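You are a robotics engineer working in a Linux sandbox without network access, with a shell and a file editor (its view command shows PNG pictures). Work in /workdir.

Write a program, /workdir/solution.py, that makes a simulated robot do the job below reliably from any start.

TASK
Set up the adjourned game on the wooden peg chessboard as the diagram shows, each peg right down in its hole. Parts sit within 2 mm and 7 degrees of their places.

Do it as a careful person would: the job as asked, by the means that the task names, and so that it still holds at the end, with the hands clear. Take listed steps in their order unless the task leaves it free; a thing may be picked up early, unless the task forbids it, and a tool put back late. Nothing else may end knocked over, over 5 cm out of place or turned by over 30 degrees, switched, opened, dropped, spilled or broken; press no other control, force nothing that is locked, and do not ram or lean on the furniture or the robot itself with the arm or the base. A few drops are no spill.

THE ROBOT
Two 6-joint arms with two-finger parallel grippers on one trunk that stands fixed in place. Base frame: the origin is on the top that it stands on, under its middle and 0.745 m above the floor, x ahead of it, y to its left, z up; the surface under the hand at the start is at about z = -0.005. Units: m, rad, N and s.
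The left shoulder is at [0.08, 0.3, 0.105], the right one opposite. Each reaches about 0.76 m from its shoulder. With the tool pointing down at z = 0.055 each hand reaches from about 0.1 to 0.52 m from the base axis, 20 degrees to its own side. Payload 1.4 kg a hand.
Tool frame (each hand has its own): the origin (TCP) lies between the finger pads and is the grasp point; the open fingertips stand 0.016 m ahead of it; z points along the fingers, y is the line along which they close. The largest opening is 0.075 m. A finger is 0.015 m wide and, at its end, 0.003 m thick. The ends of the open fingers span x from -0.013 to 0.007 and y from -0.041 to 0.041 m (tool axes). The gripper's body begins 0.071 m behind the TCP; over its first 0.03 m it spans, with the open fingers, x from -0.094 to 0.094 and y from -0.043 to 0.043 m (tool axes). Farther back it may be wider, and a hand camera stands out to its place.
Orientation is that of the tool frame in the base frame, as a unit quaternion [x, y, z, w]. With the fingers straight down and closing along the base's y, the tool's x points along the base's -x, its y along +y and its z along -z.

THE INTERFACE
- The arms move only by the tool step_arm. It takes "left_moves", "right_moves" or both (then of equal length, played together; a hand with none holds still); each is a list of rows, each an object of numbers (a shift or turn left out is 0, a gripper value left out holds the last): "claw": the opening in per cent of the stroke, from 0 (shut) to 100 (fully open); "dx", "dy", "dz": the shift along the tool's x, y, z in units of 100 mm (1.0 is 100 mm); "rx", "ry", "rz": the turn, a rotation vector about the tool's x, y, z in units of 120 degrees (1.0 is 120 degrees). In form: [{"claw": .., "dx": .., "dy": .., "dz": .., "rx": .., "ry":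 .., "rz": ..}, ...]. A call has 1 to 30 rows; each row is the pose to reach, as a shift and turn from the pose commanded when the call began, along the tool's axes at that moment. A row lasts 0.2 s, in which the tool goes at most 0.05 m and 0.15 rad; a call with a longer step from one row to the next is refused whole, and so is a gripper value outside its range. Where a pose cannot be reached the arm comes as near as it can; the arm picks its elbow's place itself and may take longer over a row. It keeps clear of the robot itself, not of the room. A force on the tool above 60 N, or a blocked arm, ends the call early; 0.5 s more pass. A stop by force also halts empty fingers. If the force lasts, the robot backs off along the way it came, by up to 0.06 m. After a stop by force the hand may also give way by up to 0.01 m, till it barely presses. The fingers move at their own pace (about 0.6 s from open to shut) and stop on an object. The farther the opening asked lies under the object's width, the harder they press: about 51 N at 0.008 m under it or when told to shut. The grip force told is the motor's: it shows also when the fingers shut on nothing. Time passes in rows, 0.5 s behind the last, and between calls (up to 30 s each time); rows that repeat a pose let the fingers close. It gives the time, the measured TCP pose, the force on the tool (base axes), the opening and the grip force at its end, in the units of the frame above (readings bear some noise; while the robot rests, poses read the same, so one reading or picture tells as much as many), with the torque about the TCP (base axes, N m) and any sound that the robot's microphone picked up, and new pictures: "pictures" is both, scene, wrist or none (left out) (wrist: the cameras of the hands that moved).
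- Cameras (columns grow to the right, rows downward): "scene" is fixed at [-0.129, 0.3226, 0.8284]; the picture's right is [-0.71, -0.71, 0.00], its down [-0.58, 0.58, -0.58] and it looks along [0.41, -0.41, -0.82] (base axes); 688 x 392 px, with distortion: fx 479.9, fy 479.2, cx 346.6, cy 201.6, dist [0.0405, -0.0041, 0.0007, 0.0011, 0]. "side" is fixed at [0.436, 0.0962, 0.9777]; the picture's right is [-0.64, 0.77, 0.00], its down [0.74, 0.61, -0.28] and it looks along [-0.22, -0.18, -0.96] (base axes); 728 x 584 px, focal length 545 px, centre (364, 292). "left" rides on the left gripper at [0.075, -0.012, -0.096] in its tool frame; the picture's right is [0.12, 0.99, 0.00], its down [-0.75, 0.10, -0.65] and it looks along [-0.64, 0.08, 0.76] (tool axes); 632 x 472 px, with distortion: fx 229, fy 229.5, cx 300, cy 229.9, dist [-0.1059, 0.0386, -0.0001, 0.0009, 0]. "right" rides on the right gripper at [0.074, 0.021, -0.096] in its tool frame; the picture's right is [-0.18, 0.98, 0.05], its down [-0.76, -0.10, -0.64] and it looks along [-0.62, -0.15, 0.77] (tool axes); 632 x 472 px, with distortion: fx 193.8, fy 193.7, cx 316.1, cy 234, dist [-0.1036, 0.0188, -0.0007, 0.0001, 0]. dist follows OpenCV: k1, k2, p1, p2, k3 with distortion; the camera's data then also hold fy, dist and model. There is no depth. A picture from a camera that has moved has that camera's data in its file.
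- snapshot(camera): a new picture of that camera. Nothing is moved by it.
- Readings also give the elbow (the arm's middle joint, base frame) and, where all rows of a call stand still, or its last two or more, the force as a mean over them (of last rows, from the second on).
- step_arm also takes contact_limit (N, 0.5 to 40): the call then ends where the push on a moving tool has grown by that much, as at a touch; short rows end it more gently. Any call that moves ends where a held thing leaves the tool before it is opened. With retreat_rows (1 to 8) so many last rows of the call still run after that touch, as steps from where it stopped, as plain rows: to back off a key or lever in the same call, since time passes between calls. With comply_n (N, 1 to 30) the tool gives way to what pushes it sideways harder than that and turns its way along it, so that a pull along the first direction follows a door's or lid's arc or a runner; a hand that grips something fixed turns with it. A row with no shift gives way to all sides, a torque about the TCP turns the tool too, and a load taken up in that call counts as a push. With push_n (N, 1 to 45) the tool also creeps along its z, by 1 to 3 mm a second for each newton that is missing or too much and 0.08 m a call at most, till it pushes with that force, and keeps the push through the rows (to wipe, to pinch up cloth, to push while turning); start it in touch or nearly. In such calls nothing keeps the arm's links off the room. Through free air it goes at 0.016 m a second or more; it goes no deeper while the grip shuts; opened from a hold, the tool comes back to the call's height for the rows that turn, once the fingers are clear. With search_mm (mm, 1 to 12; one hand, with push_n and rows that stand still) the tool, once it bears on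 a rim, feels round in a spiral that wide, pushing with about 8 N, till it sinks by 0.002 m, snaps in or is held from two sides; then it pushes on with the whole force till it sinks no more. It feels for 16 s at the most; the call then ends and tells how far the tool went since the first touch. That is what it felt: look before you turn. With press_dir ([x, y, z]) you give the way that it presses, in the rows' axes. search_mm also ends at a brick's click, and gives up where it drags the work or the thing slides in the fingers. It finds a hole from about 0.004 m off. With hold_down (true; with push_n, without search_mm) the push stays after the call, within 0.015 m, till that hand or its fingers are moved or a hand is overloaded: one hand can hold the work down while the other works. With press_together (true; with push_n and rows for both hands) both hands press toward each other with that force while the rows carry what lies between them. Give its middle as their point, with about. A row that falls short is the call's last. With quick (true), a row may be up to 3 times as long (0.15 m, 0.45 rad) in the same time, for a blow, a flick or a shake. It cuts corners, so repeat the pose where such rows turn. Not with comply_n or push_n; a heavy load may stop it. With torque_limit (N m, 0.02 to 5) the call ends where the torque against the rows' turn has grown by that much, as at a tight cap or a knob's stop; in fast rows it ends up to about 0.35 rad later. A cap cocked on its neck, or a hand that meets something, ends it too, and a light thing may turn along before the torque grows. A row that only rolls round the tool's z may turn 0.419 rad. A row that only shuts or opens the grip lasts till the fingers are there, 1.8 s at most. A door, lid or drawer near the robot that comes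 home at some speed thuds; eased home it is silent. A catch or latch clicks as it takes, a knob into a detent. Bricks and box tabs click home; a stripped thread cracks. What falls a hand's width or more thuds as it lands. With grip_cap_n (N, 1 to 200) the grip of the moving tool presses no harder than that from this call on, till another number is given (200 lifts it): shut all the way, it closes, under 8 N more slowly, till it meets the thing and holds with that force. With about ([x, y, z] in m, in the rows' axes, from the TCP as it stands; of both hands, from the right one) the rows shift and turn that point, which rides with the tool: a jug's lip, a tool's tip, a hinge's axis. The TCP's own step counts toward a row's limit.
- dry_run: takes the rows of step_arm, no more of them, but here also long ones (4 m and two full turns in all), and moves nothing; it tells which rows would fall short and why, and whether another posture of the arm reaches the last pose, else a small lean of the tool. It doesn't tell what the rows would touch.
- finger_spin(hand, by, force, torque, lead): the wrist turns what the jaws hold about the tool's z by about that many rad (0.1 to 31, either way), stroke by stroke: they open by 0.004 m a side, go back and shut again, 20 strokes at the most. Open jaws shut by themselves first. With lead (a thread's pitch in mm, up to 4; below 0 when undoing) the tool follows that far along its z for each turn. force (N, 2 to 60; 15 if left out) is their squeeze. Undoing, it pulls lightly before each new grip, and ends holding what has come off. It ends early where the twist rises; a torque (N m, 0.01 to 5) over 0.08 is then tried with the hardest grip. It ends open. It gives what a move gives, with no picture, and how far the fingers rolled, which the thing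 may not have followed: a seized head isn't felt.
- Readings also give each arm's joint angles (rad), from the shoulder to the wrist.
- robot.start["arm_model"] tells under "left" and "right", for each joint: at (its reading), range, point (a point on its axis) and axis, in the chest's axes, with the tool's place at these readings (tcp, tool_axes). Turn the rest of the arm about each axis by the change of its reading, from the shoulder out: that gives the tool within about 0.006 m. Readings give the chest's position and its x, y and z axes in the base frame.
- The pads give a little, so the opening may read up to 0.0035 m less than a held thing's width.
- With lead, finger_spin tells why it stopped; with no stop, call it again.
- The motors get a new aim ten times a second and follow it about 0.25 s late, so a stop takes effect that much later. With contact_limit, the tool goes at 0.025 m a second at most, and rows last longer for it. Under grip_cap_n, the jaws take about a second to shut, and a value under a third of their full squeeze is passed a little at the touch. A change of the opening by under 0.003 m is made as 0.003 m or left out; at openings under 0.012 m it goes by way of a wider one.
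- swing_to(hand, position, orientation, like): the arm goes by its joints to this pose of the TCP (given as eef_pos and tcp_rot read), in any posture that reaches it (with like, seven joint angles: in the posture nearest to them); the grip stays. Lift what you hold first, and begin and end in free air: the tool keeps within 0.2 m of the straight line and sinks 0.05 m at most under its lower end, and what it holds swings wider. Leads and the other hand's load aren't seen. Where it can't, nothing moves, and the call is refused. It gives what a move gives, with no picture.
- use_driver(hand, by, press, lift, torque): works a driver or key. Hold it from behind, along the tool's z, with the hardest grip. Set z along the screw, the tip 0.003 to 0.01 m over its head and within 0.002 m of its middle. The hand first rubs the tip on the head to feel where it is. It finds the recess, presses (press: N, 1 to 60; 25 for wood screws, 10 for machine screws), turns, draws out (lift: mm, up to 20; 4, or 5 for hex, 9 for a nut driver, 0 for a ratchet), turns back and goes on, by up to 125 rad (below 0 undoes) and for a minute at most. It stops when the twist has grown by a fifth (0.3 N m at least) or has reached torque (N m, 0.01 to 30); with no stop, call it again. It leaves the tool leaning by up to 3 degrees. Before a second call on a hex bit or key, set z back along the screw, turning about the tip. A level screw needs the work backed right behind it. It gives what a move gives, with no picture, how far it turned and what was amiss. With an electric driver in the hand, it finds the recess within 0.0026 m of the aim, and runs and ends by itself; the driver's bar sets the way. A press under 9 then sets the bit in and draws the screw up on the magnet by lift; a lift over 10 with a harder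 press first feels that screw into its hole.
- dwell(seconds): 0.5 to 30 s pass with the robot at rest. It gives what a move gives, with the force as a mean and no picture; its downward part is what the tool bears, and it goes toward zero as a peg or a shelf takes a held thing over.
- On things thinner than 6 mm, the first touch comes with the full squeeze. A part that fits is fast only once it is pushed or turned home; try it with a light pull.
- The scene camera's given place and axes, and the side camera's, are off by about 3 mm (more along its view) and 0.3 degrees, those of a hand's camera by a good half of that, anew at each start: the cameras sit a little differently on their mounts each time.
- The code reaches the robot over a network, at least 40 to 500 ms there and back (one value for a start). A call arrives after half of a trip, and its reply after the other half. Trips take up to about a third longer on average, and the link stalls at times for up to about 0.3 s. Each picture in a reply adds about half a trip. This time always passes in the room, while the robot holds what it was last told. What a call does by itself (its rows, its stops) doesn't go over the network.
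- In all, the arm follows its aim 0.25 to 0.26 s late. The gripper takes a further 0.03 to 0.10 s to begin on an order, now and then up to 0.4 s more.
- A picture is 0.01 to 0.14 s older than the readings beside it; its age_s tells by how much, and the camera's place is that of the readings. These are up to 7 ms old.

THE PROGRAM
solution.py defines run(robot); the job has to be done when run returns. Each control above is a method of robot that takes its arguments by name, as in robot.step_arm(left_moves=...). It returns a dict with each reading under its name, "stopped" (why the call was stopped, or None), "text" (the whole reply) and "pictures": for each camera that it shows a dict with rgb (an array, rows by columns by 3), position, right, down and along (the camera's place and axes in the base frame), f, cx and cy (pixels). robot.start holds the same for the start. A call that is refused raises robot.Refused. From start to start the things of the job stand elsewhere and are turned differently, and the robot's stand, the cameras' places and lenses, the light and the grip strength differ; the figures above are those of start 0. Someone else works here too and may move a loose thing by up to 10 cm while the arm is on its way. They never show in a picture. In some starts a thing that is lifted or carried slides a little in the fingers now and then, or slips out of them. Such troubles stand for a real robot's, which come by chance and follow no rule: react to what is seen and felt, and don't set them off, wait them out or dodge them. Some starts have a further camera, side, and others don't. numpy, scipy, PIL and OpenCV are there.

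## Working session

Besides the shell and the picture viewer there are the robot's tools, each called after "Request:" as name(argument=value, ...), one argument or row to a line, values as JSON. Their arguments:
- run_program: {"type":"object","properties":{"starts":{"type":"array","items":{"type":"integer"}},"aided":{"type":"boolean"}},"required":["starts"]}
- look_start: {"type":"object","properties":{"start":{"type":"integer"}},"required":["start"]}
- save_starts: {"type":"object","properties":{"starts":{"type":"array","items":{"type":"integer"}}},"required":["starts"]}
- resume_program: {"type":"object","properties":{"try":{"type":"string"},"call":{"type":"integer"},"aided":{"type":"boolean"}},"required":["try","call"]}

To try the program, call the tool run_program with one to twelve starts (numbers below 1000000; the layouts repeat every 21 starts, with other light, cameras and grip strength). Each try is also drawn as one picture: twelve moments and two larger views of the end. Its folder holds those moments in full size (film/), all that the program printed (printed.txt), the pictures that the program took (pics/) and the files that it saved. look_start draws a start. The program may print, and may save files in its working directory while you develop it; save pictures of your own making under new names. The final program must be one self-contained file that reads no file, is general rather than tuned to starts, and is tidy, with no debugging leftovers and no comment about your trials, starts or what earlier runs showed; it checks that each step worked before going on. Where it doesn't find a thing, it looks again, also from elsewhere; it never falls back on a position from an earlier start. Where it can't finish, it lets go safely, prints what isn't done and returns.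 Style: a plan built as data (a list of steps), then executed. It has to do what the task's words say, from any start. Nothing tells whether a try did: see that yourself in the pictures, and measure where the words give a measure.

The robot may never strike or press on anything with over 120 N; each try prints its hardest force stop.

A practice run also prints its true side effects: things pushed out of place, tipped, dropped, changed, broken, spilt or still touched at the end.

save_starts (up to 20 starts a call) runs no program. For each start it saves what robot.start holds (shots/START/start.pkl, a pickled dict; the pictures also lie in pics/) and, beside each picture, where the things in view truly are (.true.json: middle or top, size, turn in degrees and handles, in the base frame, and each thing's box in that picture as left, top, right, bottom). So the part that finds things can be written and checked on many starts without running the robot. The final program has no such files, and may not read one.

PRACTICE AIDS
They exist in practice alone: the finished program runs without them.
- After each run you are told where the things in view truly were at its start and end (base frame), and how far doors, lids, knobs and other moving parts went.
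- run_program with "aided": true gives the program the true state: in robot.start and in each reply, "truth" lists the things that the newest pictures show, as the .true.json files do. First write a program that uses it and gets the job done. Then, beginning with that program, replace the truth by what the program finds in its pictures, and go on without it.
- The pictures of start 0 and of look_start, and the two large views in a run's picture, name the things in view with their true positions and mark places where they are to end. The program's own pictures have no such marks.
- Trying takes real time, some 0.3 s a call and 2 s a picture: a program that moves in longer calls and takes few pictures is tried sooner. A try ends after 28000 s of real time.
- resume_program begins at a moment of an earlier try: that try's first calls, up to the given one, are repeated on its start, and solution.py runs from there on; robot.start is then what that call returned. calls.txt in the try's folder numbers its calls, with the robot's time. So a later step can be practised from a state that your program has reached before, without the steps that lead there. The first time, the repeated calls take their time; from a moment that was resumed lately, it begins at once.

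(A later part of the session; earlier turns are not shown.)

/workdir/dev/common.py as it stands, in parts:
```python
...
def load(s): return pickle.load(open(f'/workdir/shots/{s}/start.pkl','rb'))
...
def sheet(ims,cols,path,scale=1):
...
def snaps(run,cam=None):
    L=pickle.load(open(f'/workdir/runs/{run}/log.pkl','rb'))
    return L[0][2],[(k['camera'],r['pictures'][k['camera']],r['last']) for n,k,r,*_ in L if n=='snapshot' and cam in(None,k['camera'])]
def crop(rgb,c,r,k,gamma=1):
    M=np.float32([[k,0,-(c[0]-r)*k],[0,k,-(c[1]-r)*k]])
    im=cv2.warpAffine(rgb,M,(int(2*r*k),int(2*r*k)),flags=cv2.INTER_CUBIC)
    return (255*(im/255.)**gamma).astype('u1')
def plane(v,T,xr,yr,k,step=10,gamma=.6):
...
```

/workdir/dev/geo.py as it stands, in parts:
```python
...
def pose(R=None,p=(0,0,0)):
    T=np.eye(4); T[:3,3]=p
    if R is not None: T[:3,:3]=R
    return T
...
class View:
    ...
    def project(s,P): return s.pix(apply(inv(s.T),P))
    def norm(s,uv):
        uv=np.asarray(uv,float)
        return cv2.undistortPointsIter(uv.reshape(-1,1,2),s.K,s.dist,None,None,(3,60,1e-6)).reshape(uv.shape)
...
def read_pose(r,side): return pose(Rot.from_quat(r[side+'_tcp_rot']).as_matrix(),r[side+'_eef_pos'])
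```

Request:
run_program(
  starts=[5003],
  aided=true,
)

```text
start 5003: the program ran to its end; ended at 253 s after 127 calls; force stops 0; side effects: none; picture: runs/009_start5003/film.png
truly, at the start (base frame, m): wooden peg chessboard middle [0.345, 0.01, 0.005], turned -90.0 degrees; cream peg king middle [0.303, 0.272, 0.002], turned -77.0 degrees; cream peg queen middle [0.498, 0.288, 0.002], turned -104.0 degrees; cream peg rook middle [0.373, 0.286, 0.016], turned 102.0 degrees; cream peg bishop middle [0.153, 0.21, 0.02], turned 79.0 degrees; cream peg knight middle [0.454, 0.206, 0.018], turned -127.0 degrees; cream peg pawn middle [0.28, 0.192, 0.018], turned 138.0 degrees; cream peg pawn middle [0.14, 0.054, 0.013], turned 72.0 degrees; cream peg pawn middle [0.168, 0.16, 0.013], turned 8.0 degrees; red peg king middle [0.508, -0.246, 0.002], turned 136.0 degrees; red peg queen middle [0.141, -0.018, 0.002], turned 59.0 degrees; red peg rook middle [0.472, -0.15, 0.016], turned -30.0 degrees; red peg bishop middle [0.118, -0.082, 0.02], turned -106.0 degrees; red peg knight middle [0.353, -0.265, 0.018], turned -15.0 degrees; red peg pawn middle [0.226, -0.278, 0.013], turned -162.0 degrees; red peg pawn middle [0.428, -0.138, 0.013], turned -30.0 degrees
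truly, at the end (base frame, m): wooden peg chessboard middle [0.345, 0.01, 0.005], turned -90.0 degrees; cream peg king middle [0.303, 0.272, 0.002], turned -77.0 degrees; cream peg queen middle [0.498, 0.288, 0.002], turned -104.0 degrees; cream peg rook middle [0.373, 0.286, 0.016], turned 102.0 degrees; cream peg bishop middle [0.153, 0.21, 0.02], turned 79.0 degrees; cream peg knight middle [0.454, 0.206, 0.018], turned -127.0 degrees; cream peg pawn middle [0.28, 0.192, 0.018], turned 138.0 degrees; cream peg pawn middle [0.14, 0.054, 0.013], turned 72.0 degrees; cream peg pawn middle [0.168, 0.16, 0.013], turned 8.0 degrees; red peg king middle [0.508, -0.246, 0.002], turned 136.0 degrees; red peg queen middle [0.141, -0.018, 0.002], turned 59.0 degrees; red peg rook middle [0.472, -0.15, 0.016], turned -30.0 degrees; red peg bishop middle [0.118, -0.082, 0.02], turned -106.0 degrees; red peg knight middle [0.353, -0.265, 0.018], turned -15.0 degrees; red peg pawn middle [0.226, -0.278, 0.013], turned -162.0 degrees; red peg pawn middle [0.428, -0.138, 0.013], turned -30.0 degrees
vs cmd | vs reading [ 1.63 -0.26  1.62  1.   -0.11  0.94] [1.28 0.74 1.66 0.14 0.48 0.2 ]
vs cmd | vs reading [ 0.32 -0.79  0.39  0.7  -0.31  0.76] [0.73 0.62 1.69 0.3  0.49 0.16]
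no board None
no board None
no board None
no board None
no board (7, np.float64(0.3083896435504089))
STOP stopped in row 9 (right hand): the arm was blocked (upper arm on something outside); the commanded pose is now the measured one
no board None
(0.0, 32.1)
4 (0.0, 32.0)
2 (0.0, 32.8)
1 (0.0, 32.3)
ik bad 0.026581371049480017 [ 0.25  0.96  0.57  1.57  1.58 -0.56]
ik bad 1.578013406405001e-07 [ 0.25  1.04  0.44  1.63  1.58 -0.56]
ik bad 0.011118792444976123 [ 0.25  1.24  0.05  1.81  1.58 -0.56]
ik bad 0.007122411562162619 [ 0.25  1.    0.58  1.52  1.58 -0.56]
ik bad 0.012641544597365365 [ 0.25  1.03  0.54  1.53  1.58 -0.56]
(0.0, 36.6)
4 (0.0, 36.9)
2 (0.0, 36.6)
1 (0.0, 36.9)
ik bad 4.1813300276800405e-09 [ 0.21  0.98  0.59  1.54  1.58 -0.61]
ik bad 7.994767352973799e-08 [ 0.21  1.    0.5   1.6   1.58 -0.61]
ik bad 6.581294926675259e-08 [ 0.21  1.05  0.37  1.68  1.58 -0.61]
ik bad 0.0034680888404649236 [ 0.21  1.17  0.1   1.83  1.58 -0.61]
```

```bash
cd /workdir/dev; cat > a.py <<'E'
from common import *; from rig import *
L=pickle.load(open('/workdir/runs/009_start5003/log.pkl','rb'))
for i,(n,k,r,qc) in enumerate(L):
    if r['stopped']: print(i,r['right_joint angles'],r['right_elbow'],r['right_eef_pos'],r['right_force'],qc['right'],L[i-1][2].get('right_joint angles'))
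st,S=snaps('009_start5003')
sheet([np.ascontiguousarray(p['rgb'][::-1,::-1]) for h,p,r in S if 'tag' in r][:6],3,'/workdir/v/a.png',.8)
E
python3 a.py; ls ../runs/009_start5003/film
```

```text
75 [1.159, -0.639, 0.0, 2.494, 0.339, 1.459, -0.03] [0.0051, -0.426, 0.317] [0.1575, -0.0332, 0.1307] [0.8, 0.3, 0.0] [ 1.26 -0.73  2.59  0.23  1.46  0.01] [0.794, -0.312, 0.0, 2.084, 0.831, 1.447, -0.14]
00_0s.png
01_22s.png
02_34s.png
03_54s.png
04_77s.png
05_97s.png
06_112s.png
07_137s.png
08_165s.png
09_198s.png
10_223s.png
11_253s.png
```

View /workdir/v/a.png

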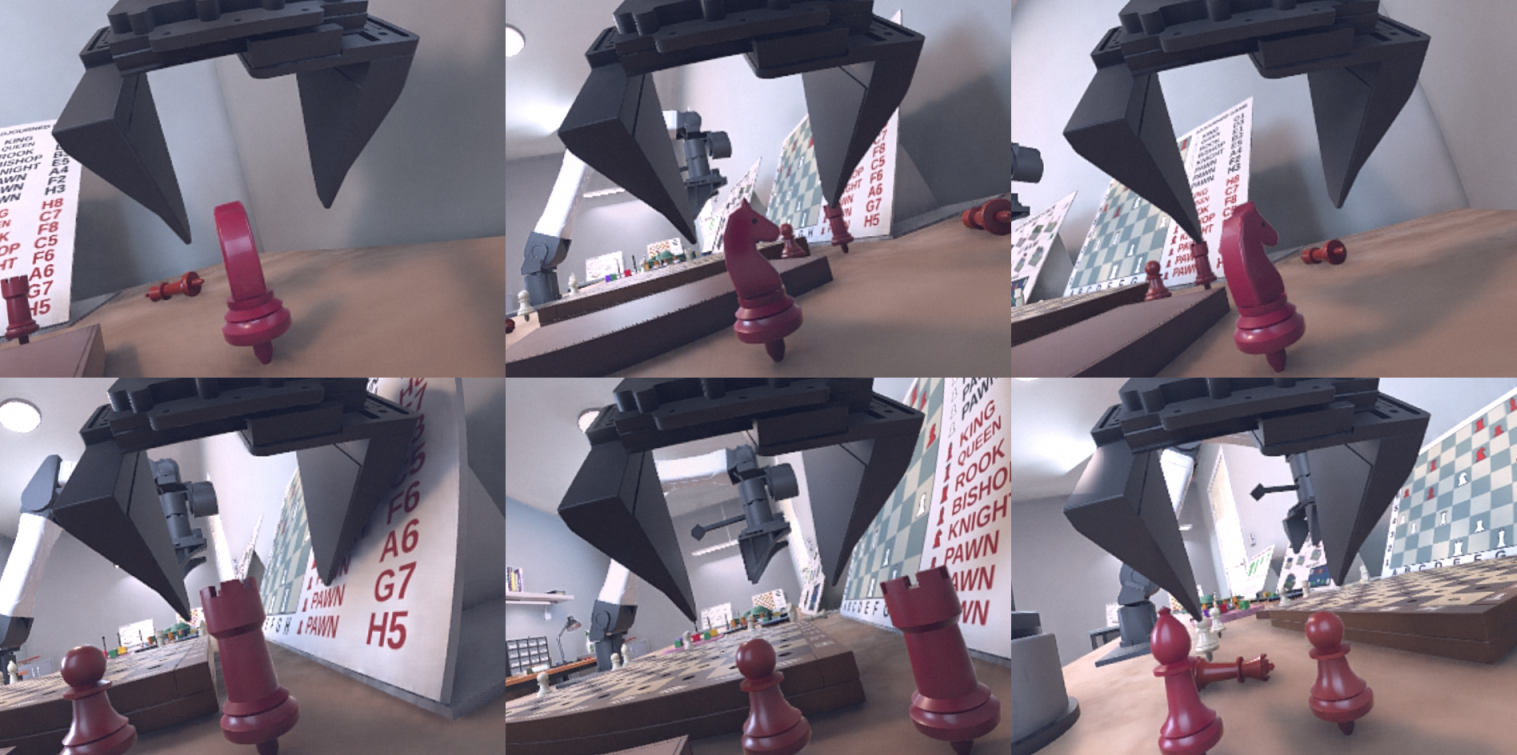

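```bash
cd /workdir/dev
cat > a.py <<'E'
from common import *; from rig import *
st,S=snaps('009_start5003')
S=[s for s in S if 'tag' in s[2]]
def side(i,p,az=None):
    v=View(S[i][1]); v.T=S[i][2]['T']; d=np.r_[p,0]-v.T[:3,3]; d[2]=0; d/=np.linalg.norm(d)
    T=pose(np.array([[d[1],-d[0],0],[0,0,1],-d]).T,[*p,-.006])
    return plane(v,T,(-16,17),(-6,58),11,5)
sheet([side(0,[.353,-.265]),side(1,[.353,-.265]),side(3,[.472,-.15]),side(5,[.118,-.082]),side(5,[.1615,-.099])],5,'/workdir/v/a.png')
E
python3 a.py
```

```text
(no output)
```

View /workdir/v/a.png

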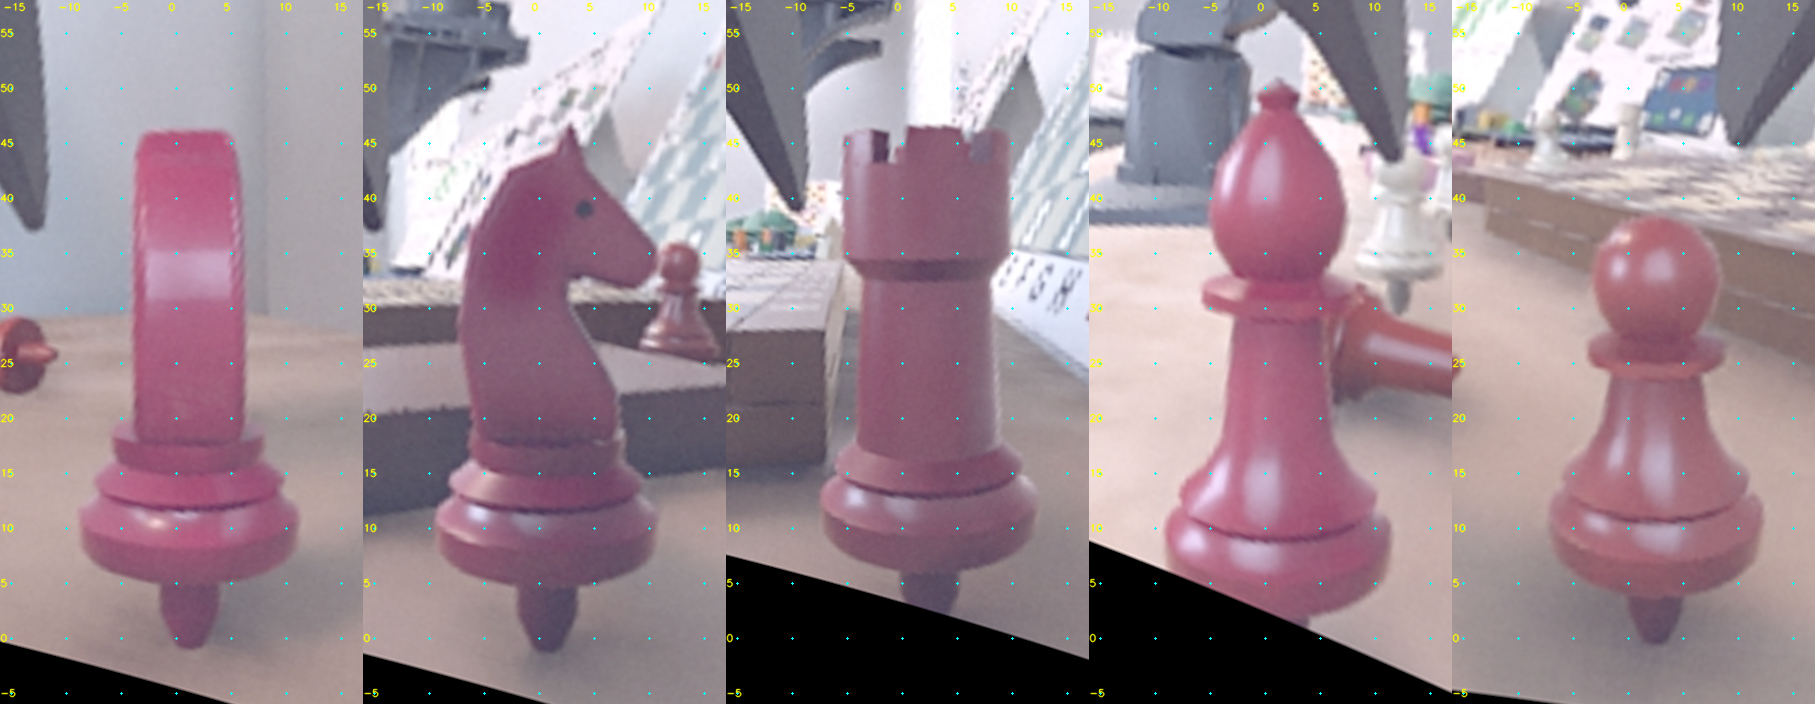

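```bash
cd /workdir/dev; cat > a.py <<'E'
from common import *; from rig import *
st,S0=snaps('009_start5003')
S=[s for s in S0 if 'tag' in s[2]]
def top(s,p,az,L):
    v=View(s[1]); v.T=s[2]['T']; p=np.r_[p,.002]; a=np.array([np.cos(np.radians(az)),np.sin(np.radians(az)),-.06]); d=v.T[:3,3]-p; print(np.degrees(np.arccos(d@a/np.linalg.norm(d))),np.linalg.norm(d)); d-=a*(d@a); d/=np.linalg.norm(d)
    T=pose(np.array([np.cross(a,d),a,d]).T,p-a*L/2)
    return plane(v,T,(-16,17),(-6,70),10,5)
def best(p,az):
    p=np.r_[p,.002]; a=np.array([np.cos(np.radians(az)),np.sin(np.radians(az)),0]); o=[]
    for i,s in enumerate(S0):
        v=View(s[1]); v.T=s[2]['T']; u=v.project(p); d=v.T[:3,3]-p
        if 30<u[0]<600 and 30<u[1]<300 and s[2]['right_grip_width']>.02: o.append((np.linalg.norm(d)/np.linalg.norm(np.cross(d/np.linalg.norm(d),a))**3,i))
    return [S0[i] for _,i in sorted(o)[:2]]
ims=[top(s,[.141,-.018],-30,.057) for s in best([.141,-.018],-30)]+[top(s,[.508,-.246],51,.064) for s in best([.508,-.246],51)]
v=View(S0[10][1]); v.T=S0[10][2]['T']; print(v.T[:3,3])
ims.append(plane(v,pose(None,[.345-.013,.01-.013,.016]),(-16,17),(-40,36),10,5,1))
sheet(ims,5,'/workdir/v/a.png')
E
python3 a.py
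```

```text
110.95114863801392 0.11587776646436805
68.73675444865842 0.15791545156276052
109.10383344525651 0.24286240753599905
102.19962146221702 0.27320417024671606
[ 0.29 -0.03  0.16]
```

View /workdir/v/a.png

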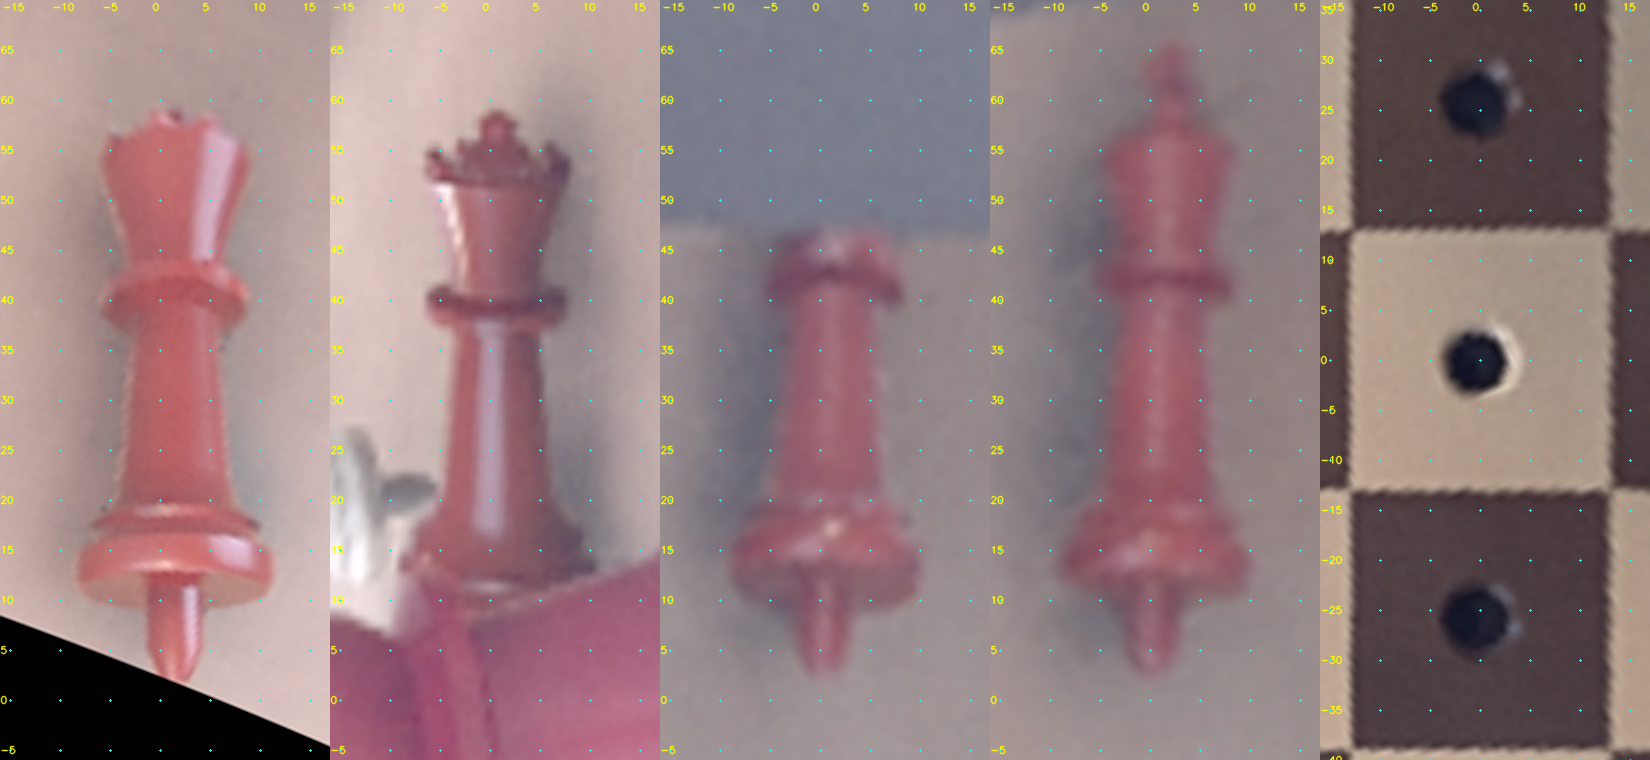

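```bash
cd /workdir/dev; cat > shapes.py <<'E'
# (height above the peg's tip, radius) in mm
FOOT=[(0,1.3),(2,2.1),(4,2.75),(9,2.75),(9,9.7),(11.6,10),(13.6,8.3),(14.2,7.9),(15.2,8.6),(17.2,6.7)]
PROFILE={
 'pawn':FOOT+[(20,4.9),(26,3.7),(26,6.1),(27.5,6.1),(28.3,3.3),(30.2,4.9),(33.3,5.7),(36.2,4.9),(38.2,2.9),(39,.5)],
 'rook':FOOT+[(32.5,5.8),(34,7.4),(45,7.4)],
 'knight':FOOT+[(19,6.7)],
 'bishop':FOOT+[(20,5.4),(31.7,3.9),(32,6.8),(33.5,6.8),(34,3.7),(37,5.4),(41,6.15),(45,4.6),(48,2.4),(49.3,1.2),(50.4,1.8),(52,.3)],
 'queen':FOOT+[(20.5,5.4),(37.2,4),(37.5,7),(39,7),(39.5,4),(44,4.6),(51,6.8),(52.5,6.7),(53.8,1.4),(55.5,1.7),(57,.5)],
 'king':FOOT+[(20.5,5.5),(39.7,4.2),(40,7),(41.5,7),(42,4.2),(46,4.9),(53,6.7),(54.3,6),(55.5,1.8),(60,2.4),(64,1.4)]}
HORSE=[(-6.4,19),(-7.6,29),(-6.9,36),(-3.9,42.7),(.4,45),(2,47.7),(3.3,43.8),(9.9,36.4),(10,34),(8,33),(3.8,34),(2,33.6),(1.9,31.2),(6.4,23.5),(6.4,19)]  # x,z ; thickness 10, nose +x = truth yaw
E
cat > a.py <<'E'
from common import *; from rig import *
import os
C={'c':[],'r':[]}
for s in sorted(map(int,os.listdir('/workdir/shots'))):
    d=load(s)
    for h in('left','right'):
        n=0
        for t in json.load(open(f'/workdir/shots/{s}/pics/000_{h}.true.json'))['things']:
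            b=t.get('box')
            if b and 'board' not in t['name'] and min(b[:2])>15 and b[2]<615 and n<2:
                n+=1; C[t['name'][0]].append(crop(d['pictures'][h]['rgb'],((b[0]+b[2])/2,(b[1]+b[3])/2),30,2.2)[::-1,::-1])
sheet(C['c'][:65]+C['r'][:52],13,'/workdir/v/a.png')
E
python3 a.py
```

```text
(no output)
```

View /workdir/v/a.png

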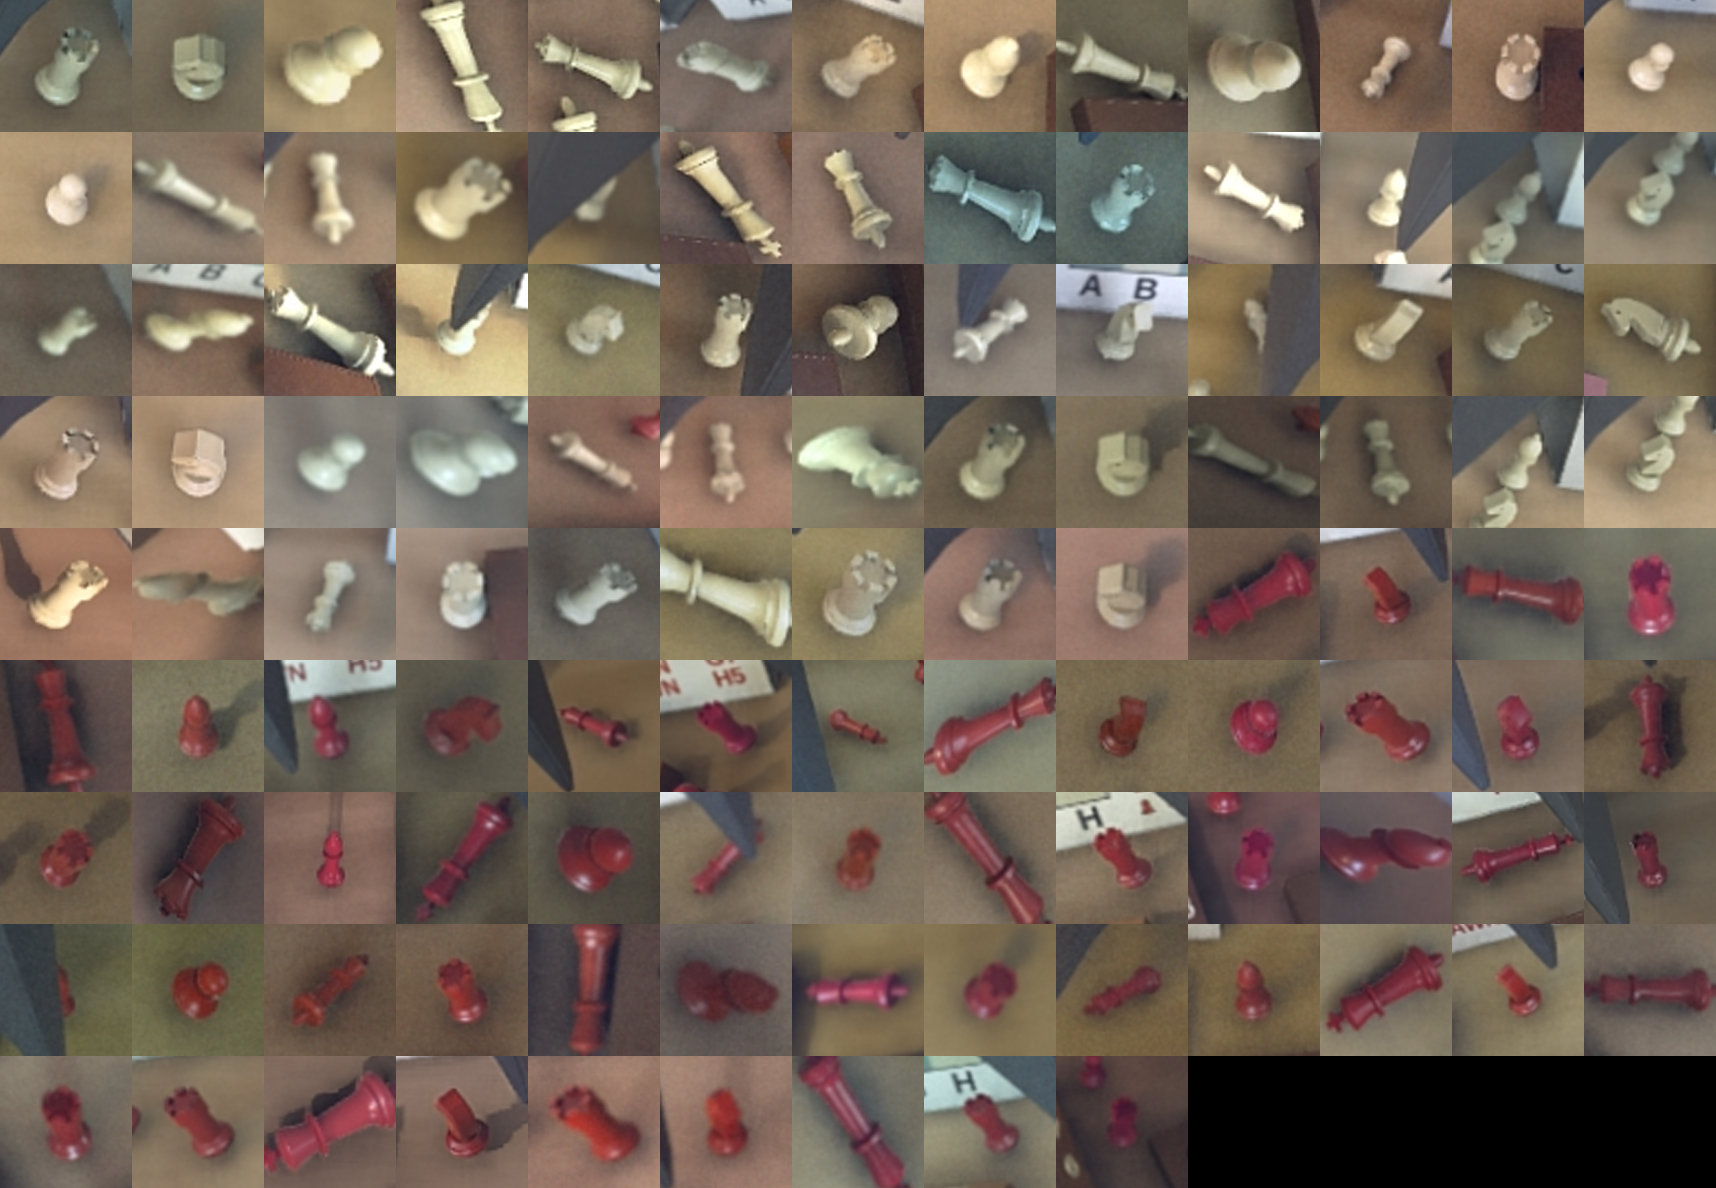

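```bash
cd /workdir/dev
cat > a.py <<'E'
from common import *; from rig import *
ims=[]
for run,h in (('007_start1','left'),('007_start5003','right')):
    st,S=snaps(run,h); S=[s for s in S if s[2][h+'_grip_width']>.07]
    v=View(S[0][1]); v.T=inv(read_pose(S[0][2],h))@v.T; print(v.T[:3,3]*1000); v.rgb=np.mean([s[1]['rgb'] for s in S],0).astype('u1')
    ims.append(plane(v,pose(np.array([[0,0,1],[1,0,0],[0,1,0.]]),[.007,0,0]),(-80,80),(-55,28),6,5,.8))
sheet(ims,1,'/workdir/v/a.png')
ims=[]
for s in (1,3,4,5,6,14,8,18):
    v=View(load(s)['pictures']['side']); ims.append(plane(v,pose(None,[0,0,-.004]),(-150,750),(-900,600),.46,100,1))
sheet(ims,4,'/workdir/v/b.png')
E
python3 a.py
```

```text
[ 84.94 -11.31 -97.8 ]
[ 79.69  14.8  -94.97]
```

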